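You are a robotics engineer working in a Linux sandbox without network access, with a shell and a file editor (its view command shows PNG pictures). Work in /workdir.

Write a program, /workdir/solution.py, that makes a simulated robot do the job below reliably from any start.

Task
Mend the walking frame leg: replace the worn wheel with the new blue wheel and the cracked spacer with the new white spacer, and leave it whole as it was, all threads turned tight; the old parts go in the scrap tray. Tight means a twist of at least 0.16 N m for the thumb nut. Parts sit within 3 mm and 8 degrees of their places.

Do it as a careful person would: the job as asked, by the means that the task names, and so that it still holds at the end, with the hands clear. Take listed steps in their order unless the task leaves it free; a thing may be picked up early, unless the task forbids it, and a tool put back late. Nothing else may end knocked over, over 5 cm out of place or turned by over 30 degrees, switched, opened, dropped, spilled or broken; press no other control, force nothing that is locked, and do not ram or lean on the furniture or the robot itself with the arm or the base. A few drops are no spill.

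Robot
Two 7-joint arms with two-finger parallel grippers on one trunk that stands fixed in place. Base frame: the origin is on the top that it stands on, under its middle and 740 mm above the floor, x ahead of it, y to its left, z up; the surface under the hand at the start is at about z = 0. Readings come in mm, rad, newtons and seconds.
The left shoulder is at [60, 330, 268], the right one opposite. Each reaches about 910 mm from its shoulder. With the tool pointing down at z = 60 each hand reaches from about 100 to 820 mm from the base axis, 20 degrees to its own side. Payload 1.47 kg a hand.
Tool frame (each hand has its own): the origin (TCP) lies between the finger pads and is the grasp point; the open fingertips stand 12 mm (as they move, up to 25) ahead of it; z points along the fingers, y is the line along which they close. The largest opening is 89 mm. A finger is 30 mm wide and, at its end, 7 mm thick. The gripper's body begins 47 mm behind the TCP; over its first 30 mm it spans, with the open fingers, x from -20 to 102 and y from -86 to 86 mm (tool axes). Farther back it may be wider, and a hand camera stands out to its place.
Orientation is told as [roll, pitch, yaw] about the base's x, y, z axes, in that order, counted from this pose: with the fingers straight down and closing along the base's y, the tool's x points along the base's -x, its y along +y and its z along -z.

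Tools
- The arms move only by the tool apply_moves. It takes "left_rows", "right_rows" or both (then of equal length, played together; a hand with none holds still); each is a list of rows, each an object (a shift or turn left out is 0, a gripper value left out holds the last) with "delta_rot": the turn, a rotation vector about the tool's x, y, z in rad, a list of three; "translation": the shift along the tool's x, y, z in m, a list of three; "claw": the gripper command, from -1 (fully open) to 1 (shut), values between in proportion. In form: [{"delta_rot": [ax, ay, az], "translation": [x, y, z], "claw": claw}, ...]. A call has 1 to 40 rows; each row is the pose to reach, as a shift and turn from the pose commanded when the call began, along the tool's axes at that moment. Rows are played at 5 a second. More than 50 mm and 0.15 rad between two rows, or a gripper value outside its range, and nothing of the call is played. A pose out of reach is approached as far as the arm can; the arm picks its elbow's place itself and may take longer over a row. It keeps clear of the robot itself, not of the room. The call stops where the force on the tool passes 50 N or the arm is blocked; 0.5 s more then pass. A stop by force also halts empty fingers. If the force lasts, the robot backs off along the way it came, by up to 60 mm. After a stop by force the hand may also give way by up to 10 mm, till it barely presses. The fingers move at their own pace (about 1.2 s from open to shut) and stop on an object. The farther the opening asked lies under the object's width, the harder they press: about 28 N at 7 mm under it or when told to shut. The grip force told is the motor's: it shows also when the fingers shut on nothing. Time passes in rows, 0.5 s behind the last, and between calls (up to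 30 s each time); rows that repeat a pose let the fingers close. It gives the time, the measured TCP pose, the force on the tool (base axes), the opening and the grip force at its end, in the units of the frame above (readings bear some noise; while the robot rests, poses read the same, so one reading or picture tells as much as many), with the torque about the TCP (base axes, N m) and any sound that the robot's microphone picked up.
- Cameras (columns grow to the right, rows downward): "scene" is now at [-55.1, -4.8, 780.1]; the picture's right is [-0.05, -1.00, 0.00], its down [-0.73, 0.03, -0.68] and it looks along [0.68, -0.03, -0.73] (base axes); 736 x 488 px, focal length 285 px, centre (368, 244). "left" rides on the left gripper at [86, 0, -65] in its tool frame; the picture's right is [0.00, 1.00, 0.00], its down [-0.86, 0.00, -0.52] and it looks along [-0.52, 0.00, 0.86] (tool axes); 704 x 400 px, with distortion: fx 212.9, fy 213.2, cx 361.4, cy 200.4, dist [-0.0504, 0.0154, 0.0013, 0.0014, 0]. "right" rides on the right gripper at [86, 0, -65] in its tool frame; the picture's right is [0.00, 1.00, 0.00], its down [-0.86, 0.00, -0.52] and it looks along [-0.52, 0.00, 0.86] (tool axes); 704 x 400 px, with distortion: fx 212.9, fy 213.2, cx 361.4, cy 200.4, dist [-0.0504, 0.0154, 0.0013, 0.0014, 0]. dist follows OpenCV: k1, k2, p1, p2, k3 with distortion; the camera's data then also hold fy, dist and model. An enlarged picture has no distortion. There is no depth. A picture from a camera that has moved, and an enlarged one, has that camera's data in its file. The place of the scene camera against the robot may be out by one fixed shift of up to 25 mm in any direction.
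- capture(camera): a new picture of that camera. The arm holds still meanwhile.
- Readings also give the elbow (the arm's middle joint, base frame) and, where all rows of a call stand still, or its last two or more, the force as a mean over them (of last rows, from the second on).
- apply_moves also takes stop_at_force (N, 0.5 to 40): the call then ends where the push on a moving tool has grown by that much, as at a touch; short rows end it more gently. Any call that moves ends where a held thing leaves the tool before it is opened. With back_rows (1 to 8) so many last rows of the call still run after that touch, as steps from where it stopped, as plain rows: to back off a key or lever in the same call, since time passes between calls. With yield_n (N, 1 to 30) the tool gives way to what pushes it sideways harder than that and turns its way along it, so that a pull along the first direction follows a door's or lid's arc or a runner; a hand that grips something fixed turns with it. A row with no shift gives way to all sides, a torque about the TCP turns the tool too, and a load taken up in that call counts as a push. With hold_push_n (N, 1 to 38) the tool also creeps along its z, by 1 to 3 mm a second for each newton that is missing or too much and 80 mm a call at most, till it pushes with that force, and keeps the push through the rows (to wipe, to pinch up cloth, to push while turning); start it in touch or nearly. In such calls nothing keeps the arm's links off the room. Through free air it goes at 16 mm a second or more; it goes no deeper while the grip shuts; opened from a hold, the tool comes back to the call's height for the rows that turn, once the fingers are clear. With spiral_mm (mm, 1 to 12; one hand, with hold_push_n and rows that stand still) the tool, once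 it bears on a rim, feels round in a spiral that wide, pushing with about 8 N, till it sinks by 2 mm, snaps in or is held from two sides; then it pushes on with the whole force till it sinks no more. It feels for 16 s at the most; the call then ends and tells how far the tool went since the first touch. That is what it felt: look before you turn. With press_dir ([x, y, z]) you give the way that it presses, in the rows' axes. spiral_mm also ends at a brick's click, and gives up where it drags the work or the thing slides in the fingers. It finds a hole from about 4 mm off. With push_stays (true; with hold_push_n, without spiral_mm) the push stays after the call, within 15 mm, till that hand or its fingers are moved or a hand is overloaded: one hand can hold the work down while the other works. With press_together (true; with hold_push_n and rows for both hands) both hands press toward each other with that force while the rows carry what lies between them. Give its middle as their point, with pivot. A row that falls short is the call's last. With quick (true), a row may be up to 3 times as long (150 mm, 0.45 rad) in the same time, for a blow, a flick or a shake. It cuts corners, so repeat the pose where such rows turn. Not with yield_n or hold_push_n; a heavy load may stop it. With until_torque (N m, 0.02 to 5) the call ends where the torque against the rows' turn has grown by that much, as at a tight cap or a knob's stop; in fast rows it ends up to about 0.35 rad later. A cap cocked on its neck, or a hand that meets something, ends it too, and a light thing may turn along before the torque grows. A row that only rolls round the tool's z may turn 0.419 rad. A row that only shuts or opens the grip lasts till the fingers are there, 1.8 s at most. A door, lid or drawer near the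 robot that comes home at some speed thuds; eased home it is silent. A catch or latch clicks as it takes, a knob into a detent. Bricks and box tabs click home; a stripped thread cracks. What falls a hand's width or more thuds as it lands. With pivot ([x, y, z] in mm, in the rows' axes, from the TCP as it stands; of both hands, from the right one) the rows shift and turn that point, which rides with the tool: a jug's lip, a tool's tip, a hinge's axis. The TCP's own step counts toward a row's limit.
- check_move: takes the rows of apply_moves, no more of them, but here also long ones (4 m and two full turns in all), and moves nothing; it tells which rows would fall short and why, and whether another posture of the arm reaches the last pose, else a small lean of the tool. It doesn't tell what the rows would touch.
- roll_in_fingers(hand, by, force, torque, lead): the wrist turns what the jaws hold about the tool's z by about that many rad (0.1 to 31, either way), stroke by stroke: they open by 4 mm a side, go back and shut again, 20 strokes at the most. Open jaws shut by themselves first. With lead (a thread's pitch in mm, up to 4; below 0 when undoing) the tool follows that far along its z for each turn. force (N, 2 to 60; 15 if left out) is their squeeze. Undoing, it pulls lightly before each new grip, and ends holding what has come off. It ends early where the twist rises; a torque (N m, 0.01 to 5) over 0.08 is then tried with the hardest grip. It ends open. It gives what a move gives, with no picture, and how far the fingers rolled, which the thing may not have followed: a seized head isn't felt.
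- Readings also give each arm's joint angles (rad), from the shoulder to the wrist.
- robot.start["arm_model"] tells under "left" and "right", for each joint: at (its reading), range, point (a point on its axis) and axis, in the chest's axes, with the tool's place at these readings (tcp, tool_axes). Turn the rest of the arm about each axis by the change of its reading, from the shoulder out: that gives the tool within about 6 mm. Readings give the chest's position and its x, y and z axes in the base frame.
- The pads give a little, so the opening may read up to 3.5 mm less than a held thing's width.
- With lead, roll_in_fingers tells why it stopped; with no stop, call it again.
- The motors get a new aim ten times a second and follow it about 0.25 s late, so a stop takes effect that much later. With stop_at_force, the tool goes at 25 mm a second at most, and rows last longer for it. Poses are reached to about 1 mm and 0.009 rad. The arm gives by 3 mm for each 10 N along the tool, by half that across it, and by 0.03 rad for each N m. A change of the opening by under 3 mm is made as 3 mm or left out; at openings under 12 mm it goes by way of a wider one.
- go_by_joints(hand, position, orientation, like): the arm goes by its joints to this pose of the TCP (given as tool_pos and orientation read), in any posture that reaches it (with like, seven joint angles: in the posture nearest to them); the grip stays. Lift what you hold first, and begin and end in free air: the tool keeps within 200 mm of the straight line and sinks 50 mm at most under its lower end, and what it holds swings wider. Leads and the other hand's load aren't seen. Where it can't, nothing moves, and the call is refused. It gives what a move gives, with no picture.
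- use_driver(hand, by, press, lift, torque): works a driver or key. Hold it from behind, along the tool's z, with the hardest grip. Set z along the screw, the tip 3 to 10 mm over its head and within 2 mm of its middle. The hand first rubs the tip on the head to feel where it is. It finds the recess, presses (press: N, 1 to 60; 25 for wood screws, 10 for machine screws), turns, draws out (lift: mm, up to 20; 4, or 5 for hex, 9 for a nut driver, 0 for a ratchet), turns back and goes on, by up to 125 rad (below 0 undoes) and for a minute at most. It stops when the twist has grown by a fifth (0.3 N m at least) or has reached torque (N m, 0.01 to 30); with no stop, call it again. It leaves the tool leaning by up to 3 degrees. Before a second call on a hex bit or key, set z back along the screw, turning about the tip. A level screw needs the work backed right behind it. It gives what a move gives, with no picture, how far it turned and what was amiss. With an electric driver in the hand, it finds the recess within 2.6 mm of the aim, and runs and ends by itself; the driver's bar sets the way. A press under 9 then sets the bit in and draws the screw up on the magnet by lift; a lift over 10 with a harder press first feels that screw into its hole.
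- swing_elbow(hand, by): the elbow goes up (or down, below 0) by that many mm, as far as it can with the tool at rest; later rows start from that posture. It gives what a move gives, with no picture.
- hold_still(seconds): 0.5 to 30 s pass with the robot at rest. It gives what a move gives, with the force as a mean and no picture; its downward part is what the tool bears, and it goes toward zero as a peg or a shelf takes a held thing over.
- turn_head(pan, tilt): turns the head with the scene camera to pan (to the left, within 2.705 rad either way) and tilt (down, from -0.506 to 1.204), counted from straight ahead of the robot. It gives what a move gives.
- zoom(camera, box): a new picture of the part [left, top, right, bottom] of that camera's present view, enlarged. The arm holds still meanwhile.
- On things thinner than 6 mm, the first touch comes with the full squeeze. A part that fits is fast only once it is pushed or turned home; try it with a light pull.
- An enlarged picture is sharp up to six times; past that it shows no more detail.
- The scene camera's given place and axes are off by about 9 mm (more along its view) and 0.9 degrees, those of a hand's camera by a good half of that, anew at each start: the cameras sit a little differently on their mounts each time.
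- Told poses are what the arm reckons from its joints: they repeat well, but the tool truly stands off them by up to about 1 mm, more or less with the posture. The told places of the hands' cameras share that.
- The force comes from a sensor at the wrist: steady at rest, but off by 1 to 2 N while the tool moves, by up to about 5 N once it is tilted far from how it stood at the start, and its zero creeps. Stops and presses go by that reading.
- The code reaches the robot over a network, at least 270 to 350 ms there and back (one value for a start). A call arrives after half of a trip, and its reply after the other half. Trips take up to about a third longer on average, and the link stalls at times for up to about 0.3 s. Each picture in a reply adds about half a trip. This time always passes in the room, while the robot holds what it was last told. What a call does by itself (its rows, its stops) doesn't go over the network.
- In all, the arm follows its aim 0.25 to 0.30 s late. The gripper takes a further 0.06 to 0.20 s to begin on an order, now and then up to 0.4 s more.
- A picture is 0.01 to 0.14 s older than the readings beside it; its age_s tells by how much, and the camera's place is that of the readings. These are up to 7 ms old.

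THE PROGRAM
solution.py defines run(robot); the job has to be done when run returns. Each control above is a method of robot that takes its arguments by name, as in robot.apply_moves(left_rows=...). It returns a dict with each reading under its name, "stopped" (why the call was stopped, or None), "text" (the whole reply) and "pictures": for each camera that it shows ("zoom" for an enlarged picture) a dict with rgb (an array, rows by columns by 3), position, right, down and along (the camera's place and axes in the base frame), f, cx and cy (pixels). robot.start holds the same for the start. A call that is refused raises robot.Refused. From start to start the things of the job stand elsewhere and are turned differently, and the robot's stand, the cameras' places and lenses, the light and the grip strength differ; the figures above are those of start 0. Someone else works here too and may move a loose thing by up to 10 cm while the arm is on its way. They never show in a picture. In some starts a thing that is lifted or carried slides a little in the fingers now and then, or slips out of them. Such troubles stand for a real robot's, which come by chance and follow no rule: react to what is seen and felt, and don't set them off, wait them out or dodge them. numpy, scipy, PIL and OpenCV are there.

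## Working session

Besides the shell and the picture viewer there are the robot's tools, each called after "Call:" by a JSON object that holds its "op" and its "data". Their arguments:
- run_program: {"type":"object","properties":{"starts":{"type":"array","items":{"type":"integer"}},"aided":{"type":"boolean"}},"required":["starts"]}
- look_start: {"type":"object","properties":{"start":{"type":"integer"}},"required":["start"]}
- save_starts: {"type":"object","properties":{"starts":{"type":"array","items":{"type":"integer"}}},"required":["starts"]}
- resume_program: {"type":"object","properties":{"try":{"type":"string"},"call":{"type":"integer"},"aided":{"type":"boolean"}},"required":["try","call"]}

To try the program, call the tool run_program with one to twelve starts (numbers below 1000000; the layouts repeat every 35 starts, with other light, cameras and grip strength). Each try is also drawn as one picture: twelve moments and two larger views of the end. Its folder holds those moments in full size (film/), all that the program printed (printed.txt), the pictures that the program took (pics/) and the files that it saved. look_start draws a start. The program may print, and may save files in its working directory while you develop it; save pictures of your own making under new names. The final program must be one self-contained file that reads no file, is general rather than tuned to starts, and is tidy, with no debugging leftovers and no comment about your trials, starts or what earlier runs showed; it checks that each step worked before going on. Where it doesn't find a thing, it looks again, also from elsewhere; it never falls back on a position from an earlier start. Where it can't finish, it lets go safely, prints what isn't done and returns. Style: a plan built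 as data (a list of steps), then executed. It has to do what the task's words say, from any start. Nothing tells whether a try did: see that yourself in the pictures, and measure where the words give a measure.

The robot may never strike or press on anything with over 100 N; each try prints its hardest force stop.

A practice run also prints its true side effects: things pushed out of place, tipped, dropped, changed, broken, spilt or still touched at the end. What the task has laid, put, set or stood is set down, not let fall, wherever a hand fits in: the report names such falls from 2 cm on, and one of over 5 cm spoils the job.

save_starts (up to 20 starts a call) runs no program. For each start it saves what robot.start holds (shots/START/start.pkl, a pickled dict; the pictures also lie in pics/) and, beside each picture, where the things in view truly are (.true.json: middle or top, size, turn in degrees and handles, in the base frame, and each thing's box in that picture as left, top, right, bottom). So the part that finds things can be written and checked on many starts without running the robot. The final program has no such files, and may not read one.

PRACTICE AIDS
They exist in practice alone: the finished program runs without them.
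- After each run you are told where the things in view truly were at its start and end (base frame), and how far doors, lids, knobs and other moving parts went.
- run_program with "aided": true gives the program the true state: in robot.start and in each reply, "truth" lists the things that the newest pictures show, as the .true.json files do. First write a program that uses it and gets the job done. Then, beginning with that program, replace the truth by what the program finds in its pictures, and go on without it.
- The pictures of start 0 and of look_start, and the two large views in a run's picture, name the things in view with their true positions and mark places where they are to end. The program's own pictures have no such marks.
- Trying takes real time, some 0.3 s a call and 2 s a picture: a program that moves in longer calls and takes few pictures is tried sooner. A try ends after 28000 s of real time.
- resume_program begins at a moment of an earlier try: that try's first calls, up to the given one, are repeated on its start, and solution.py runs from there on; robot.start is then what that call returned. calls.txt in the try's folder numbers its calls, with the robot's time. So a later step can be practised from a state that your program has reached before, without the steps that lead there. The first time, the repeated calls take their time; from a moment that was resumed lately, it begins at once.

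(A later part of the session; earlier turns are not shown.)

```bash
cd /workdir && cat src/f_job.py
```

```text
# ---------------------------------------------------------------- the job

TRIES = 8
NUT_TWIST = 0.25            # N m, with a margin over what counts as tight
# Places to look from: the turn of the hand from straight outward, and its height over the thing.
CALIBRATION_LOOKS = ((0, 148), (1.3, 148), (1.3, 63), (0, 63), (-1.3, 63), (-1.3, 148))
CLOSE_LOOKS = ((0, 75), (1.3, 75), (-1.3, 75), (0, 190), (2.2, 190), (-2.2, 190))
HIGH_LOOKS = ((1.5, 260), (-1.5, 260))


class Job:
    def __init__(self, robot):
        self.robot = robot
        self.world = World()
        self.head = Camera(robot, "scene")
        self.arms = {side: Arm(robot, side) for side in REACH}
        self.active = None          # the arm that is out over the bench
        self.failed_grips = []      # poses in which the fingers did not get their part

    # ---- getting about

    def call_out(self, side, toward):
        """Makes this arm the one that works, with the other one parked."""
        arm = self.arms[side]
        if self.active is not arm:
            self.park()
            self.active = arm
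            arm.unfold(arm.high_over(toward))
        if not arm.calibrated:
            self.calibrate(arm)
        return arm

    def arm_for(self, point):
        """The working arm, or else the one that is nearer to the point."""
        nearer = min(REACH, key=lambda side: np.linalg.norm(point - REACH[side].shoulder))
        return self.call_out(self.active.side if self.active else nearer, point)

    def park(self):
        if arm := self.active:
            self.go_high(arm)
            arm.unfold(arm.parking)
            self.active = None

    def go_high(self, arm):
        """Gets the hand above all things, from where the arm can go on by its joints."""
        try:
            self.go(arm, arm.high_over(arm.position))
        except Trouble:
            self.check_hold(arm)
            arm.rise(330)
            if arm.position[2] < 280:
                raise

    def travel(self, arm, goal, opening=None):
        if arm.elbow_astray:
            self.go_high(arm)
            arm.unfold(arm.high_over(arm.position))
        self.go(arm, goal, opening)

    def go(self, arm, goal, opening=None):
        gap = max(arm.gap, opening or 0)
        way = arm.reach.route(arm.pose, goal, self.world.solids(), gap, arm.load)
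        stopped = arm.follow(way[1:], opening=opening)
        self.check_hold(arm)
        if stopped or np.linalg.norm(arm.position - goal[:3]) > 5:
            raise Trouble("the arm did not get through")

    @staticmethod
    def check_hold(arm):
        if arm.lost_hold:
            raise Trouble(f"the {arm.hold.part.name} slipped out of the fingers")

    # ---- looking

    def look_round(self):
        """Finds the leg, the leaflet and the tray; the hand camera's sight of the cap corrects the scene camera."""
        self.park()
        for arm in self.arms.values():
            arm.rise(PARKING[2] + 20, step=ROW_STEP)
            arm.unfold(arm.parking)
        self.robot.turn_head(pan=0.0, tilt=0.95)
        self.head.view_data, self.head.mount = self.robot.capture(camera="scene")["pictures"]["scene"], np.zeros(6)
        scene = self.head.picture(np.array([500.0, 0.0, 0.0]), 440)
        survey, cap = Survey(scene), self.world.parts["end cap"]
        self.world.set_axle(survey.axle())
        survey.tell(self.world)
        ray = unit(cap.middle - scene.eye)
        self.arm_for(cap.base)
        shift = cap.middle - scene.eye
        self.head.mount[:3] = (shift - ray * (shift @ ray)) @ scene.axes
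        Survey(Picture(scene.data, self.head.mount)).tell(self.world)

    def calibrate(self, arm):
        """Finds the hand camera's error from pictures of a standing part, and with it that part's place."""
        world = self.world
        known = [part for part in world.parts.values() if part.base is not None and part.upright]
        stack = sorted((part for part in known if part.place == "axle"), key=lambda part: part.base[2])
        marks = [(part, arm.viewpoints(part.middle, CALIBRATION_LOOKS, world.solids()))
                 for part in stack[-1:] + [part for part in known if part.place in ("bench", "tray")]]
        for part, poses in sorted(marks, key=lambda mark: -len(mark[1]))[:3]:
            sightings = []
            for pose in poses:
                self.travel(arm, pose, WIDEST)
                reach = 20 if sightings else 70
                picture = arm.picture(part.middle, part.kind.radius + reach + 15)
                for _, base, _ in candidates(picture, part.kind, part.base, reach, [1])[:1]:
                    score, measured = sized_up(picture, part.kind, base, UP)
                    if score > FAIR_FIT:
                        part.base = base
                        sightings.append((picture, measured))
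            if len(sightings) >= 4:
                mount, part.base, misfit = solve_mount(sightings, part)
                if misfit < 15:
                    arm.mount, arm.calibrated = mount, True
                    if part.fast:
                        world.set_axle(part.base)
                    return
        raise Trouble(f"the {arm.side} camera could not be calibrated")

    def outlooks(self, near):
        """Brings a camera to one place after another that overlooks the point, and yields it."""
        for turn in (2.1, -2.1):
            arm = self.arm_for(near)
            self.travel(arm, arm.high_over(near) + [0, 0, -30, turn, 0], WIDEST)
            yield arm
        for point, look in zip((near, self.world.axle), HIGH_LOOKS):
            arm = self.arm_for(near)
            for pose in arm.viewpoints(point + [50, 0, 0], [look], self.world.solids()):
                self.travel(arm, pose, WIDEST)
                yield arm
        self.park()
        yield self.head

    def look_at_tray(self):
        middle = self.world.tray[0]
        corners = middle + box_corners((-150, 150), (-150, 150), TRAY_WALL)
        for camera in self.outlooks(middle):
            if camera.view.shows(corners).all():
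                if tray := find_tray(camera.picture(middle, 260)):
                    self.world.tray = tray
                    return
        raise Trouble("the scrap tray is not in sight")

    def note(self, part, base, axis):
        """Takes down where a loose part was seen."""
        part.base, part.axis = base, axis
        lowest = part.middle[2] - part.kind.under_middle(axis[2])
        part.place = "perch" if lowest > 9 else "tray" if self.world.in_tray(part.middle) else "bench"

    def sightings(self, part):
        """Looks from one place after another, and yields (score, base, axis) of where the part may be."""
        world, doubtful, told = self.world, [], []
        near = world.axle if part.lost_at is None else part.lost_at

        def best_untold():
            fresh = [fit for fit in doubtful if all(np.linalg.norm(fit[1] - base) > 20 for base in told)]
            return max(fresh, default=(0, None, None), key=lambda fit: fit[0])

        def tell(least, most):
            for _ in range(most):
                if (fit := best_untold())[0] > least:
                    told.append(fit[1])
                    yield fit
        for camera in self.outlooks(near):
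            if part.lost_at is not None and self.seen_on_axle(camera, part, FAINT_FIT):
                return
            for point, reach in world.patches(part):
                if best_untold()[0] < CLEAR_FIT and camera.view.faces(point):
                    picture = camera.picture(point + UP * part.kind.height / 2, 1.3 * reach + 0.6 * part.kind.radius)
                    doubtful += find_part(picture, world, part, point, reach)
            yield from tell(FAIR_FIT, 2)
        yield from tell(FAINT_FIT, 3)

    def search(self, part):
        """Looks for the part until a close look bears a sighting out."""
        first_time, near = part.lost_at is None, part.lost_at
        for score, base, axis in self.sightings(part):
            self.note(part, base, axis)
            if first_time and score > CLEAR_FIT:
                return
            for side in sorted(REACH, key=self.side_costs().get):
                if self.arms[side].viewpoints(part.middle, CLOSE_LOOKS, self.world.solids()):
                    if self.look_closely(self.call_out(side, part.base), part, from_here=False):
                        return
                    break
            part.lose(near)

    def seen_on_axle(self, camera, part, least):
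        middle = self.world.axle + UP * (part.kind.seat + AXLE_TOP + part.kind.height) / 2
        if not camera.view.faces(middle):
            return False
        picture = camera.picture(middle, max(middle[2] - part.kind.seat, part.kind.radius) + 20)
        score, base = find_on_axle(picture, part.kind, self.world.axle)
        if score > least:
            part.place, part.base, part.axis = "axle", at_height(self.world.axle, base[2]), UP.copy()
        return score > least

    def watch(self, arm, part):
        """Finds the loose part exactly, looking on while it moves; tells whether it was seen."""
        for _ in range(5):
            before = part.middle
            floor = before[2] - part.kind.under_middle(part.axis[2])
            if part.place != "perch":
                floor = self.world.floor_under(before)
            for reach in (20, 80):
                picture = arm.picture(before, part.kind.radius + reach + 15)
                fits = find_part(picture, self.world, part, at_height(before, floor), reach)
                if fits and (fit := closer_fit(picture, self.world, part, *fits[0]))[0] > FAIR_FIT:
                    break
            else:
                return False
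            self.note(part, *fit[1:])
            if np.linalg.norm(part.middle - before) < 3:
                break
        return True

    def look_closely(self, arm, part, from_here=True):
        """Watches the part, if need be from other sides; it counts as lost if it is not seen."""
        if from_here and self.watch(arm, part):
            return True
        for pose in arm.viewpoints(part.middle, CLOSE_LOOKS, self.world.solids())[:3]:
            self.travel(arm, pose, WIDEST)
            if self.watch(arm, part):
                return True
        part.lose(part.middle)
        return False

    # ---- taking

    def take(self, arm, part, pose, open_by):
        """Takes the part up; tells whether it did, and not that the part was no longer as planned."""
        planned, axis, lift = part.middle, part.axis, lift_from(self.world, part, part.base)
        opening = part.width_along(tool_axes(pose)[:, 1]) + open_by
        self.travel(arm, raised(pose, lift), opening)
        if part.place != "axle":
            over = arm.position
            if (not self.look_closely(arm, part) or np.linalg.norm(part.middle - planned) > 12
                    or abs(part.axis @ axis) < 0.985):
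                return False
            pose = pose + [*(part.middle - planned), 0, 0]
            if np.linalg.norm(arm.position - over) > 1:
                self.travel(arm, raised(pose, lift), opening)
        self.failed_grips.append(pose)
        self.grip(arm, part, pose, lift)
        self.failed_grips.pop()
        if part.fast:
            {"end cap": self.pull_off, "thumb nut": self.screw_off}[part.name](arm)
            part.fast = False
        part.place = "hand"
        arm.rise(pose[2] + lift, step=5)
        self.check_hold(arm)
        return True

    @staticmethod
    def grip(arm, part, pose, lift):
        """Sinks from lift above the pose and shuts the fingers on the part."""
        kind = part.kind
        clear = raised(pose, min(2 * kind.under_middle(part.axis[2]) - kind.grip_from + 5, lift))
        if (arm.follow([raised(pose, lift), clear], step=8, stop_at_force=5)
                or arm.follow([pose], step=3, stop_at_force=5)):
            raise Trouble(f"the fingers met something over the {part.name}")
        arm.settle(pose)
        arm.open_to(0)
        if not -4 < arm.gap - part.width_along(arm.axes[:, 1]) < 2:
            raise Trouble(f"the fingers missed the {part.name}")
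        middle, axis = (part.middle - arm.position) @ arm.axes * [1, 0, 1], part.axis @ arm.axes
        axis = unit(axis * ([0, 1, 0] if abs(axis[1]) > 0.7 else [1, 0, 1]))
        arm.hold = Hold(part, middle - axis * kind.height / 2, axis, arm.gap)

    @staticmethod
    def pull_off(arm):
        start = arm.position[2]
        if not arm.strain(1, 42, lambda: arm.heard("pop") or arm.position[2] > start + 7):
            raise Trouble("the end cap does not come off")

    @staticmethod
    def screw_off(arm):
        for _ in range(6):
            stopped = arm.do("roll_in_fingers", hand=arm.side, by=-20, lead=-THREAD_PITCH, force=30)
            if stopped and "come off" in stopped:
                return
        raise Trouble("the thumb nut does not come off")

    # ---- leaving

    def let_go(self, arm, place):
        part, middle = arm.hold.part, arm.held_middle
        height = min(arm.held_base[2], AXLE_TOP - 4) if place == "axle" else self.world.floor_under(middle)
        part.place, part.axis = place, UP.copy()
        part.base = at_height(self.world.axle if place == "axle" else middle, height)
        arm.hold = None
        arm.open_to(part.kind.width + OPEN_BY)
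        arm.rise(arm.position[2] + lift_from(self.world, part, part.base))

    def set_down(self, arm, put, spot, place):
        part = arm.hold.part
        axes = tool_axes(put)
        middle = axes @ (arm.hold.offset + arm.hold.axis * part.kind.height / 2)
        above = spot + UP * (part.kind.under_middle((axes @ arm.hold.axis)[2]) + HOVER)
        self.travel(arm, np.array([*(above - middle), *put[3:]]))
        touched = arm.feel_down(HOVER - 12, 3, step=5) or arm.feel_down(22, 3)
        self.check_hold(arm)
        if not touched or arm.held_lowest > spot[2] + 14:
            raise Trouble(f"the {part.name} found no footing")
        self.let_go(arm, place)
        self.look_closely(arm, part)

    def thread_on(self, arm, put):
        hold = arm.hold
        part = hold.part

        def over_axle(z):
            return pose_for(at_height(self.world.axle, z), hold.offset, put[3], put[4])
        self.travel(arm, over_axle(AXLE_TOP + 22))
        score, offset = find_held(arm.picture(arm.held_middle, 40), arm)
        if score > FAINT_FIT:
            hold.offset = offset
        arm.settle(over_axle(AXLE_TOP + 7))
        rest = part.kind.seat + (0 if part.name == "end cap" else part.kind.rise)
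        arm.feel_down(AXLE_TOP + 7 - max(rest - 2, AXLE_TOP - 14), 4, step=1.2)
        if arm.held_base[2] > AXLE_TOP - 5:
            arm.press_down(8, spiral_mm=4)
        for _ in range(5):
            self.check_hold(arm)
            if arm.held_base[2] < rest + 5:
                break
            arm.feel_down(arm.held_base[2] - rest + 4, 6, step=3)
        else:
            raise Trouble(f"the {part.name} does not go down the axle")
        arm.press_down(6)
        if part.name == "end cap":
            part.fast = arm.strain(-1, 38, lambda: arm.heard("snap"))
        self.check_hold(arm)
        self.let_go(arm, "axle")
        self.check_seat(arm, part, part.kind.seat + part.kind.rise + 5)

    def check_seat(self, arm, part, highest):
        """Looks at the part on the axle, if need be from other sides."""
        above = arm.pose
        for turn in (0, 0.6, -0.6):
            view = pose_for(self.world.axle + UP * (AXLE_TOP + 22), grip_offset(part.kind, 0), above[3] + turn, 0)
            if turn and min(arm.reach.margins(view[None], self.world.solids(), WIDEST))[0] > 0:
                self.travel(arm, view, WIDEST)
            if self.seen_on_axle(arm, part, FAINT_FIT):
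                if part.base[2] > highest:
                    raise Trouble(f"the {part.name} does not sit right down")
                return
        part.lose(self.world.axle)
        raise Trouble(f"the {part.name} is not on the axle")

    # ---- the steps of the plan

    def side_costs(self):
        return {side: 0 if self.arms[side] is self.active else 40 for side in REACH}

    def find(self, name):
        part = self.world.parts[name]
        if part.base is None:
            self.search(part)
        if part.base is None:
            raise OutOfHand(f"the {name} is nowhere to be seen")

    def bring(self, name, place):
        """Carries the part to the place, by way of the bench where it needs another hand or grip."""
        world, part = self.world, self.world.parts[name]
        for _ in range(8):
            self.find(name)
            if world.settled(part, place):
                return
            if place == "tray":
                self.look_at_tray()
            move = choose_transfer(world, part, place, self.side_costs()) if part.upright else None
            if part.place != "axle" and (move is None or likeness(move.take, self.failed_grips) > 1):
                move = choose_rescue(world, part, place, self.side_costs(), self.failed_grips) or move
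            if move is None:
                raise OutOfHand(f"no hand can bring the {name} to the {place}")
            arm = self.call_out(move.side, part.base)
            if not self.take(arm, part, move.take, move.open_by):
                print(f"  the {name} is not as it was")
            elif move.place == "axle":
                self.thread_on(arm, move.put)
            else:
                self.set_down(arm, move.put, move.spot, move.place)
        raise Trouble(f"the {name} does not get to the {place}")

    def put_away(self, place, *names):
        """Brings the parts to the place; one that has strayed out of sight or reach may wait till later."""
        for name in names:
            try:
                self.bring(name, place)
            except OutOfHand as trouble:
                if self.world.parts[name].place == "axle":
                    raise
                print(f"  {trouble} for now")

    def hand_over_axle(self, part, opening):
        """Brings a hand over the part on the axle; gives the arm, its pose at the part, and the height above it."""
        options = {side: found[0] + cost for side, cost in self.side_costs().items()
                   if (found := station(self.world, side, part, "axle", part.base, 0.0))}
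        if not options:
            raise Trouble(f"no hand reaches the {part.name}")
        arm = self.call_out(min(options, key=options.get), part.base)
        pose = station(self.world, arm.side, part, "axle", part.base, 0.0, arm.pose[3])[1]
        lift = lift_from(self.world, part, part.base)
        self.travel(arm, raised(pose, lift), opening)
        return arm, pose, lift

    def tighten_nut(self):
        nut = self.world.parts["thumb nut"]
        self.bring(nut.name, "axle")
        arm, pose, lift = self.hand_over_axle(nut, nut.kind.width + OPEN_BY)
        self.grip(arm, nut, pose, lift)
        arm.press_down(6)
        arm.hold, nut.fast, stopped = None, True, None
        for _ in range(5):
            stopped = stopped or arm.do("roll_in_fingers", hand=arm.side, by=31, lead=THREAD_PITCH, force=30,
                                        torque=NUT_TWIST)
        arm.open_to(nut.kind.width + OPEN_BY)
        arm.rise(pose[2] + lift)
        self.check_seat(arm, nut, nut.kind.seat + 3)
        if "rose to the torque" not in (stopped or ""):
            raise Trouble("the thumb nut is not tight")

    def press_cap(self):
        """Presses on the cap's top with the shut fingers unless it has snapped home already."""
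        cap = self.world.parts["end cap"]
        self.bring(cap.name, "axle")
        if not cap.fast:
            arm, pose, lift = self.hand_over_axle(cap, 0)
            arm.feel_down(lift, 4)
            cap.fast = arm.strain(-1, 38, lambda: arm.heard("snap"))
            arm.rise(pose[2] + lift)
            arm.open_to(cap.kind.width + OPEN_BY)
            self.check_seat(arm, cap, cap.kind.seat + 1.5)

    def recover(self):
        """Gets the working hand empty and into free air."""
        arm = self.active
        if arm is None:
            return
        if arm.hold and arm.hold.part.place == "hand" and not arm.lost_hold:
            self.rise_clear(arm)
            self.put_aside(arm)
        if arm.hold and arm.hold.part.place == "hand":
            arm.hold.part.lose(arm.position)
        opening = arm.hold.part.kind.width + OPEN_BY if arm.hold else arm.gap
        arm.hold = None
        arm.open_to(max(opening, 40))
        self.rise_clear(arm)

    def rise_clear(self, arm):
        at_axle = np.linalg.norm((arm.position - self.world.axle)[:2]) < 50
        arm.rise(AXLE_TOP + 55 if at_axle else min(arm.position[2] + 30, 110), step=5)

    def put_aside(self, arm):
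        """Sets down what the hand holds: on a free spot if there is a way to one, else right where it is."""
        part = arm.hold.part
        try:
            self.check_hold(arm)
            if put := best_put(self.world, arm.side, part, "bench", arm.pose[4], arm.pose[3]):
                self.set_down(arm, put[1], put[2], "bench")
        except (Trouble, self.robot.Refused) as trouble:
            print(f"  {trouble}")
        if arm.hold and not arm.lost_hold:
            arm.feel_down(arm.held_lowest + 10, 3, step=4)


PLAN = [
    ("look over the bench", Job.look_round, ()),
    ("find the blue wheel", Job.find, ("blue wheel",)),
    ("find the white spacer", Job.find, ("white spacer",)),
    ("pull off the end cap", Job.put_away, ("bench", "end cap")),
    ("unscrew the thumb nut", Job.put_away, ("bench", "thumb nut")),
    ("lift off the steel collar", Job.put_away, ("bench", "steel collar")),
    ("lift off the worn wheel", Job.put_away, ("tray", "worn wheel")),
    ("lift off the cracked spacer", Job.put_away, ("tray", "cracked spacer")),
    ("gather what has strayed", Job.put_away, ("bench", "steel collar", "thumb nut", "end cap")),
    ("fit the white spacer", Job.bring, ("white spacer", "axle")),
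    ("fit the blue wheel", Job.bring, ("blue wheel", "axle")),
    ("refit the steel collar", Job.bring, ("steel collar", "axle")),
    ("screw the thumb nut on tight", Job.tighten_nut, ()),
    ("press the end cap on", Job.press_cap, ()),
    ("leave the worn wheel in the scrap tray", Job.bring, ("worn wheel", "tray")),
    ("leave the cracked spacer in the scrap tray", Job.bring, ("cracked spacer", "tray")),
    ("take the hands clear", Job.park, ()),
]


def attempt(job, action, arguments=()):
    """Tells whether the action went through, and prints why if not."""
    try:
        action(job, *arguments)
        return True
    except (Trouble, job.robot.Refused) as trouble:
        print(f"  {trouble}")
        return False


def run(robot):
    job = Job(robot)
    for number, (words, action, arguments) in enumerate(PLAN):
        for _ in range(TRIES):
            if attempt(job, action, arguments):
                print("done:", words)
                break
            attempt(job, Job.recover)
        else:
            attempt(job, Job.park)
            print("not done:", "; ".join(step[0] for step in PLAN[number:]))
            return
```

```bash
cd /workdir && cat src/a_geometry.py
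```

```text
"""Mend the walking frame leg: swap its worn wheel and cracked spacer for new ones.

Lengths are in mm, angles in rad and forces in N, all in the robot's base frame.
A hand's pose is (x, y, z, heading, tilt): the place of the TCP, the direction in which
the hand's camera stands out, and the hand's lean toward that side.  The pads stay
upright in every such pose, so each of them can take an upright round part.
"""
import itertools
from dataclasses import dataclass, field, replace

import cv2
import numpy as np
from scipy.optimize import least_squares, minimize
from scipy.spatial.transform import Rotation

UP = np.array([0.0, 0.0, 1.0])


class Trouble(Exception):
    """Something did not work out; the step may be tried again."""


class OutOfHand(Trouble):
    """A part can't be found, or can't be reached where it is."""


def unit(v):
    return v / np.maximum(np.linalg.norm(v, axis=-1, keepdims=True), 1e-9)


def dot(a, b):
    return np.sum(a * b, axis=-1)


def level(angle):
    """The level unit vector that points along this angle."""
    return np.stack([np.cos(angle), np.sin(angle), np.zeros_like(angle, dtype=float)], axis=-1)


def wrapped(angle):
    return (angle + np.pi) % (2 * np.pi) - np.pi


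def at_height(point, z):
    return np.array([point[0], point[1], z], float)


# ---------------------------------------------------------------- the things of the job

@dataclass(frozen=True)
class Kind:
    """A round part; heights count from its underside."""
    colour: str
    outline: tuple      # (radius, height) corners of its side, from the bottom up
    seat: float         # height of its underside when it sits on the axle
    rise: float         # how far above that it stays until it is screwed or pressed home
    grip_from: float    # how far down its side the fingertips may go
    axle_tilts: tuple   # leans of the hand with which it can come off or go on the axle
    rests: tuple = (1, 0)       # upward share of its axis in each way that it can rest on a level
    bore: tuple = (4.3, 4.3)    # radius of the hole's mouth below and on top

    @property
    def height(self):
        return self.outline[-1][1]

    @property
    def radius(self):
        return max(r for r, _ in self.outline)

    @property
    def width(self):
        """Its width where the fingers take it."""
        return 2 * max(r for r, z in self.outline if z > self.grip_from + 5)

    @property
    def is_wheel(self):
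        return self.radius > self.width

    def under_middle(self, upness):
        """How far it reaches below its middle when its axis has this upward share."""
        return max(upness * (self.height / 2 - z) + np.sqrt(max(1 - upness ** 2, 0)) * r
                   for r, z in ((self.width / 2, 0), *self.outline))


WHEEL_OUTLINE = ((62.5, 7), (62.5, 19), (52, 24), (47, 24), (15, 19), (15, 38))
SPACER_OUTLINE = ((12, 0), (12, 16))
ANY_TILT = (0.0, -0.26, 0.26, -0.52, 0.52, -0.78)
PAST_THE_AXLE = (0.52,)     # an upright hand would meet the axle's tip with its palm
KINDS = {
    "end cap": Kind("red", ((9, 0), (9, 13.5), (4.9, 18)), 135, 7, 1.5, (0.0,), (1, 0, -0.7, -1), (4.3, 0)),
    "thumb nut": Kind("black", ((15.8, 0), (15.8, 16)), 115.5, 8, 1.5, (0.0,)),
    "steel collar": Kind("steel", ((12, 0), (12, 9)), 106, 0, 1.5, (0.0,)),
    "worn wheel": Kind("grey", WHEEL_OUTLINE, 68, 0, 21, ANY_TILT, (1, 0.96, 0.86)),
    "blue wheel": Kind("blue", WHEEL_OUTLINE, 68, 0, 21, ANY_TILT, (1, 0.96, 0.86)),
    "cracked spacer": Kind("yellow", SPACER_OUTLINE, 52, 0, 1.5, PAST_THE_AXLE),
    "white spacer": Kind("white", SPACER_OUTLINE, 52, 0, 1.5, PAST_THE_AXLE),
}
NEW_PARTS, FASTENERS = ("blue wheel", "white spacer"), ("end cap", "thumb nut")
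AXLE_TOP, AXLE_RADIUS = 145.0, 4.0
THREAD_PITCH = 1.25
TRAY_HALF, TRAY_WALL, TRAY_FLOOR = (115.0, 80.0), 26.0, 4.0
# The leaflet is a wedge: half its width, and the (depth, height) corners of its side.
LEAFLET_HALF, LEAFLET_SIDE = 210.0, ((96.5, 0.0), (-56.5, 265.0), (-96.5, 0.0))
# Base plate, clamps and tube of the leg: from and to (counted from the axle), half width, height.
LEG_BLOCKS = ((-37, 197, 47, 13), (72, 168, 37, 58), (-30, 272, 14, 49))


@dataclass
class Part:
    name: str
    place: str                  # "axle", "bench", "tray", "hand", or "perch": on top of something else
    base: np.ndarray = None     # the middle of its underside; None while it is not found
    axis: np.ndarray = field(default_factory=UP.copy)
    fast: bool = False          # screwed or pressed home
    lost_at: np.ndarray = None  # where to begin looking for it

    @property
    def kind(self):
        return KINDS[self.name]

    @property
    def middle(self):
        return self.base + self.axis * self.kind.height / 2

    @property
    def upright(self):
        return self.axis[2] > 0.995

    def width_along(self, direction):
        return self.kind.height if abs(self.axis @ direction) > 0.7 else self.kind.width

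    def lose(self, near):
        self.place, self.base, self.axis = "bench", None, UP.copy()
        self.lost_at = None if near is None else at_height(near, 0)


# ---------------------------------------------------------------- room: distances to solids

def block(middle, angle, half, height):
    along, across = level(angle), level(angle + np.pi / 2)

    def distance(points):
        d = points - at_height(middle, 0)
        out = np.stack([abs(d @ along) - half[0], abs(d @ across) - half[1], d[..., 2] - height], axis=-1)
        return np.linalg.norm(np.maximum(out, 0), axis=-1) + np.minimum(out.max(axis=-1), 0)
    return distance


def post(base, radius, height, axis=UP):
    def distance(points):
        along = (points - base) @ axis
        side = np.linalg.norm(points - base - along[..., None] * axis, axis=-1) - radius
        end = abs(along - height / 2) - height / 2
        return np.hypot(np.maximum(side, 0), np.maximum(end, 0)) + np.minimum(np.maximum(side, end), 0)
    return distance


def wedge(middle, axes, spare):
    """The leaflet; the columns of axes are its depth, width and height directions."""
    corners = np.array(LEAFLET_SIDE)
    edges = np.roll(corners, -1, axis=0) - corners

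    def distance(points):
        d = (points - middle) @ axes
        to = d[..., None, ::2] - corners
        share = np.clip(dot(to, edges) / dot(edges, edges), 0, 1)
        side = np.linalg.norm(to - share[..., None] * edges, axis=-1).min(axis=-1)
        inside = (edges[:, 0] * to[..., 1] > edges[:, 1] * to[..., 0]).all(axis=-1)
        side, end = np.where(inside, -side, side), abs(d[..., 1]) - LEAFLET_HALF
        outside = np.hypot(np.maximum(side, 0), np.maximum(end, 0))
        return outside + np.minimum(np.maximum(side, end), 0) - spare
    return distance


class World:
    """What is known of the bench."""

    def __init__(self):
        self.parts = {name: Part(name, "bench" if name in NEW_PARTS else "axle", fast=name in FASTENERS)
                      for name in KINDS}
        self.axle = None            # the axle's foot on the bench top
        self.leg_angle = None       # direction from the axle along the leg
        self.tray = None            # middle, angle of its long side
        self.leaflet = None         # middle of its foot, axes
        self.bare_spots = None      # points on the bench top, and how far it is bare all round each

    def set_axle(self, point):
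        self.axle = at_height(point, 0)
        for part in self.parts.values():
            if part.place == "axle":
                part.base = at_height(point, part.kind.seat)

    def solids(self):
        """(name, distance function) of all that a hand has to keep clear of."""
        found = [("axle", post(self.axle, AXLE_RADIUS + 2, AXLE_TOP))]
        for name, (start, end, half, height) in zip(("cradle", "cradle", "tube"), LEG_BLOCKS):
            middle = self.axle + level(self.leg_angle) * (start + end) / 2
            found.append((name, block(middle, self.leg_angle, ((end - start) / 2, half), height)))
        if self.leaflet is not None:
            found.append(("leaflet", wedge(*self.leaflet, spare=10)))
        if self.tray is not None:
            middle, angle = self.tray
            for turn in range(4):
                out, length = TRAY_HALF[turn % 2], TRAY_HALF[1 - turn % 2]
                side = angle + turn * np.pi / 2
                found.append(("tray", block(middle + level(side) * (out - 2), side, (3, length), TRAY_WALL)))
        for part in self.parts.values():
            if part.place != "hand" and part.base is not None:
                kind = part.kind
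                name = "axle" if part.place == "axle" else part.name
                found.append((name, post(part.base, kind.width / 2, kind.height, part.axis)))
                found.append((name, post(part.base, kind.radius, min(kind.height, 25), part.axis)))
        return found

    def in_tray(self, points):
        return block(*self.tray, TRAY_HALF, np.inf)(points) < 0

    def settled(self, part, place):
        """Whether the part is at the place: on the axle, right down it; on the bench, clear of the wheel."""
        if part.place != place:
            return False
        if place == "axle":
            return part.base[2] < part.kind.seat + part.kind.rise + 5
        return place == "tray" or np.linalg.norm(part.base - self.axle) > 100

    def floor_under(self, point):
        start, end, half, plate_top = LEG_BLOCKS[0]
        along, across = (point - self.axle) @ level(self.leg_angle + np.array([0, np.pi / 2])).T
        if start < along < end and abs(across) < half:
            return plate_top
        return TRAY_FLOOR if self.in_tray(point) else 0.0

    def perches(self, part):
        """(middle, radius) of the top sides of the wheels on which a small part may have come to rest."""
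        return [(wheel.base + UP * wheel.kind.grip_from, wheel.kind.radius) for wheel in self.parts.values()
                if wheel.kind.is_wheel and not part.kind.is_wheel and wheel.place != "hand" and wheel.base is not None]

    def bears(self, part, middle, upness):
        """Whether there is something for the part to rest on at this place."""
        lowest = middle[2] - part.kind.under_middle(upness)
        levels = [self.floor_under(middle)] + [top[2] for top, radius in self.perches(part)
                                               if np.linalg.norm((middle - top)[:2]) < radius]
        return -7 < lowest < 40 if part.kind.is_wheel else min(abs(lowest - z) for z in levels) < 9

    def hides(self, part, bases, eye):
        """For each place of the part: whether another thing takes it up or stands between it and the eye."""
        tops = bases[:, None] + UP * part.kind.height
        sights = np.hstack([bases[:, None] + 5 * UP, tops + (eye - tops) * np.geomspace(0.01, 0.8, 16)[:, None]])
        return np.any([distance(sights).min(axis=1) < 0 for name, distance in self.solids()
                       if name not in (part.name, "tray", "cradle")], axis=0)

    def patches(self, part):
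        """(point, reach) of level patches that cover the bench, and what the part may have fallen on."""
        near = self.axle if part.lost_at is None else part.lost_at
        grid = [self.axle + (x, y, 0) for x in (-240, 0, 240) for y in range(-480, 481, 240)]
        patches = [(point, 135) for point in (near, *sorted(grid, key=lambda point: np.linalg.norm(point - near)))]
        if part.lost_at is not None:
            start, end, _, height = LEG_BLOCKS[0]
            plate = self.axle + level(self.leg_angle) * (start + end) / 2 + UP * height, (end - start) / 2
            patches[1:1] = [*self.perches(part), plate]
        return patches


# ---------------------------------------------------------------- the arm's shape and reach

SHOULDER = np.array([60.0, 330.0, 268.0])
UPPER_ARM, FOREARM = (293.0, 52.5), (342.5, 77.5)       # length along the link, offset of the elbow
WRIST_BACK, WRIST_OFFSET = 247.0, 76.0
MAX_STRETCH, MAX_TWIST, MIN_BEND, MAX_SKEW = 640.0, 2.75, 0.35, 0.12
TIP_DEPTH, PAD_HALF = 25.3, 15.0                        # fingertips ahead of the TCP when nearly shut
OPEN_BY = 22.0                                          # opening beyond a part's width


def tool_axes(poses):
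    """The tool's x, y and z axes as columns."""
    heading, tilt = poses[..., 3], poses[..., 4, None]
    out = level(heading)
    return np.stack([out * np.cos(tilt) - UP * np.sin(tilt), level(heading - np.pi / 2),
                     -out * np.sin(tilt) - UP * np.cos(tilt)], axis=-1)


def raised(poses, by):
    return poses + np.array([0, 0, by, 0, 0])


def downward(tilt):
    """Straight down, in the frame of a tool with this lean."""
    return np.array([np.sin(tilt), 0, np.cos(tilt)])


def grip_offset(kind, tilt):
    """Where the middle of an upright part's underside lies in the tool frame when it is held."""
    toward_low_corner = 7.0 * np.clip(tilt / 0.3, -1, 1)
    below = kind.grip_from + (PAD_HALF - abs(toward_low_corner)) * abs(np.sin(tilt))
    return np.array([toward_low_corner + below * np.sin(tilt), 0, TIP_DEPTH + below * np.cos(tilt)])


def pose_for(point, offset, heading, tilt):
    """The pose(s) in which the tool-frame offset lies at the point."""
    poses = np.zeros(np.shape(heading) + (5,))
    poses[..., 3], poses[..., 4] = heading, tilt
    poses[..., :3] = point - tool_axes(poses) @ offset
    return poses


def finger_balls(gap):
    """(x, y, z, radius) of balls that cover the fingers, in the tool frame."""
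    return np.array([(x, side * (gap / 2 + radius - 2), z, radius) for side in (-1, 1) for x in (-9, 0, 9)
                     for z, radius in ((19, 6), (5, 8), (-12, 10))])


def body_balls(gap):
    knuckles = [(0, side * (gap / 2 + 21), z, 20) for side in (-1, 1) for z in (-35, -60)]
    palm = [(0, y, -67, 20) for y in (-30, 0, 30)]
    shaft = [(0, 0, -115, 48), (0, 0, -160, 46), (0, 0, -205, 46), (0, 0, -WRIST_BACK, 50)]
    camera = [(86, 0, -68, 30), (60, 0, -105, 22)]
    return np.array(knuckles + palm + shaft + camera, float)


def load_balls(kind, offset, axis):
    """Balls that cover a held part whose underside and axis are given in the tool frame."""
    if not kind.is_wheel:
        return np.array([[*(offset + axis * kind.height / 2), np.hypot(kind.radius, kind.height / 2)]])
    one = unit(np.cross(axis, [0, 1, 0]))
    two = np.cross(axis, one)
    return np.array([[*(offset + 12 * axis + (kind.radius - 12) * (np.cos(a) * one + np.sin(a) * two)), 13]
                     for a in np.arange(16) * np.pi / 8])


class Reach:
    """What one arm can do with its elbow up."""

    def __init__(self, sign):
        self.sign = sign
        self.shoulder = SHOULDER * [1, sign, 1]

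    def outward(self, points):
        d = points[..., :2] - self.shoulder[:2]
        return np.arctan2(d[..., 1], d[..., 0])

    def posture(self, poses):
        """Stretch, wrist twist and wrist bend, the elbow, and balls that cover the links."""
        axes = tool_axes(poses)
        x, z = axes[..., 0], axes[..., 2]
        upper, fore = np.hypot(*UPPER_ARM), np.hypot(*FOREARM)
        flange = poses[:, :3] - WRIST_BACK * z
        along = unit(flange - self.shoulder)
        for _ in range(6):
            offset = unit(along - dot(along, z)[:, None] * z)
            wrist = flange - WRIST_OFFSET * offset
            span = wrist - self.shoulder
            stretch, flat = np.linalg.norm(span, axis=-1), unit(span * [1, 1, 0])
            lean = np.arctan2(dot(span, flat), span[:, 2])

            def corner(near, far):
                return np.arccos(np.clip((near ** 2 + stretch ** 2 - far ** 2) / (2 * near * stretch), -1, 1))

            def leaning(angle):
                return flat * np.sin(angle)[:, None] + UP * np.cos(angle)[:, None]
            along = leaning(lean + corner(fore, upper) + np.arctan2(*FOREARM[::-1]))
        elbow = self.shoulder + upper * leaning(lean - corner(upper, fore))
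        upward = leaning(lean - corner(upper, fore) - np.arctan2(*UPPER_ARM[::-1]))
        aside = np.cross(UP, flat)
        middles = ([wrist - along * back for back in (0, 70, 140, 210)]
                   + [elbow + aside * shift for shift in (-40, 0, 40)]
                   + [self.shoulder + upward * out for out in (130, 190, 250)])
        radii = np.array([62, 55, 52, 55, 55, 55, 55, 62, 60, 58])
        twist = np.arctan2(-dot(np.cross(offset, x), z), dot(offset, x))
        bend = np.arccos(np.clip(dot(along, z), -1, 1))
        return stretch, twist, bend, elbow, np.stack(middles, axis=1), radii

    def margins(self, poses, solids, gap, load=None, touching=()):
        """For each pose: how far it is from the arm's limits and from the nearest solid.

        Both are in mm and below 0 where the pose won't do.  Fingers and load may meet
        the solids named in touching, and the rest of the hand may come closer to them.
        """
        stretch, twist, bend, _, links, link_radii = self.posture(poses)
        turn = poses[:, 3] - self.outward(poses)
        turned = np.maximum(abs(twist), abs(turn) - 0.3)
        skew = np.maximum(-poses[:, 4] - 0.45, 0) * abs(np.sin(turn))       # this makes the elbow drift
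        out = np.linalg.norm(poses[:, :2] - self.shoulder[:2], axis=-1)
        limits = np.min([MAX_STRETCH - stretch, 100 * (MAX_TWIST - turned), 100 * (bend - MIN_BEND),
                         400 * (MAX_SKEW - skew), out - 230], axis=0)
        room = np.full(len(poses), 60.0)
        good = limits > -60
        tips = finger_balls(gap) if load is None else np.vstack([finger_balls(gap), load])
        balls = np.vstack([tips, body_balls(gap)])
        points = poses[good, None, :3] + np.einsum("nij,kj->nki", tool_axes(poses[good]), balls[:, :3])
        points = np.concatenate([points, links[good]], axis=1)
        radii = np.concatenate([balls[:, 3], link_radii])
        radii[:len(tips)] += 2
        radii[len(tips):] += 5
        least = (points[:, len(tips):, 2] - radii[len(tips):]).min(axis=1) * 4
        for name, distance in solids:
            first, worth = (len(tips), 3) if name in touching else (0, 1)
            least = np.minimum(least, worth * (distance(points[:, first:]) - radii[first:]).min(axis=1))
        room[good] = np.minimum(least, 60)
        return limits, room

    def best_heading(self, point, offset, tilt, lift, solids, gap, load=None, touching=(), near=None, only=None,
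                     least_room=0):
        """(cost, pose) of the best way to bring the offset straight down to the point, or None."""
        turns = np.linspace(-2.8, 2.8, 29) if only is None else wrapped(only - self.outward(point) + np.array([0.0]))
        headings = self.outward(point) + turns
        poses = pose_for(point, offset, headings, tilt)
        column = np.concatenate([raised(poses, lift * share) for share in (0, 0.5, 1)])
        limits, room = (m.reshape(3, -1).min(axis=0) for m in self.margins(column, solids, gap, load, touching))
        cost = np.maximum(0, 45 - limits) + 1.5 * np.maximum(0, 25 - room)
        cost += 3 * abs(headings - (self.outward(point) if near is None else near))
        cost += 10 * np.maximum(0, -room)
        cost[(limits < 0) | (room < least_room)] = np.inf
        best = np.argmin(cost)
        return (cost[best], poses[best]) if np.isfinite(cost[best]) else None

    def route(self, start, goal, solids, gap, load=None, touching=()):
        """Way points from start to goal through free air: the lowest roomy way that is found."""
        ends = self.margins(np.array([start, goal]), solids, gap, load, touching)
        low = min(start[2], goal[2])
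        ways = [[start, goal]]
        for z in low + np.array([0, 30, 60, 100, 140, 180, 230, 280, 330]):
            ways.append([start, raised(start, max(0, z - start[2])), raised(goal, max(0, z - goal[2])), goal])
        chance = np.random.default_rng(0)
        inward = -np.append(level(self.outward((start + goal) / 2)), [0, 0])
        for size in np.linspace(0.3, 1.3, 250):
            middle = [start + share * (goal - start) + size * inward * chance.uniform(0, 150)
                      + size * chance.uniform([-90, -90, 0, -0.8, 0], [90, 90, 220, 0.8, 0])
                      for share in np.sort(chance.choice([0, 0, 0.5, 1, 1], 2))]
            ways.append([start, *middle, goal])
        for want, tried in ((20, ways[:10]), (10, ways), (0, ways)):
            least_limit = min(want / 2, ends[0].min() - (1 if ends[0].min() > 0 else 20))
            least_room = min(want, ends[1].min() - 1)
            for way in tried:
                limits, room = self.margins(between(way, 12, 0.1), solids, gap, load, touching)
                if limits.min() >= least_limit and room.min() >= least_room:
                    return way
        raise Trouble("no free way for the arm")


def between(way, step, turn):
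    """Poses along the way points, at most step and turn apart."""
    poses = []
    for a, b in zip(way, way[1:]):
        count = int(np.ceil(max(np.linalg.norm((b - a)[:3]) / step, np.linalg.norm((b - a)[3:]) / turn, 0.1)))
        poses.extend(a + (b - a) * (i + 1) / count for i in range(count))
    return np.array(poses)
```

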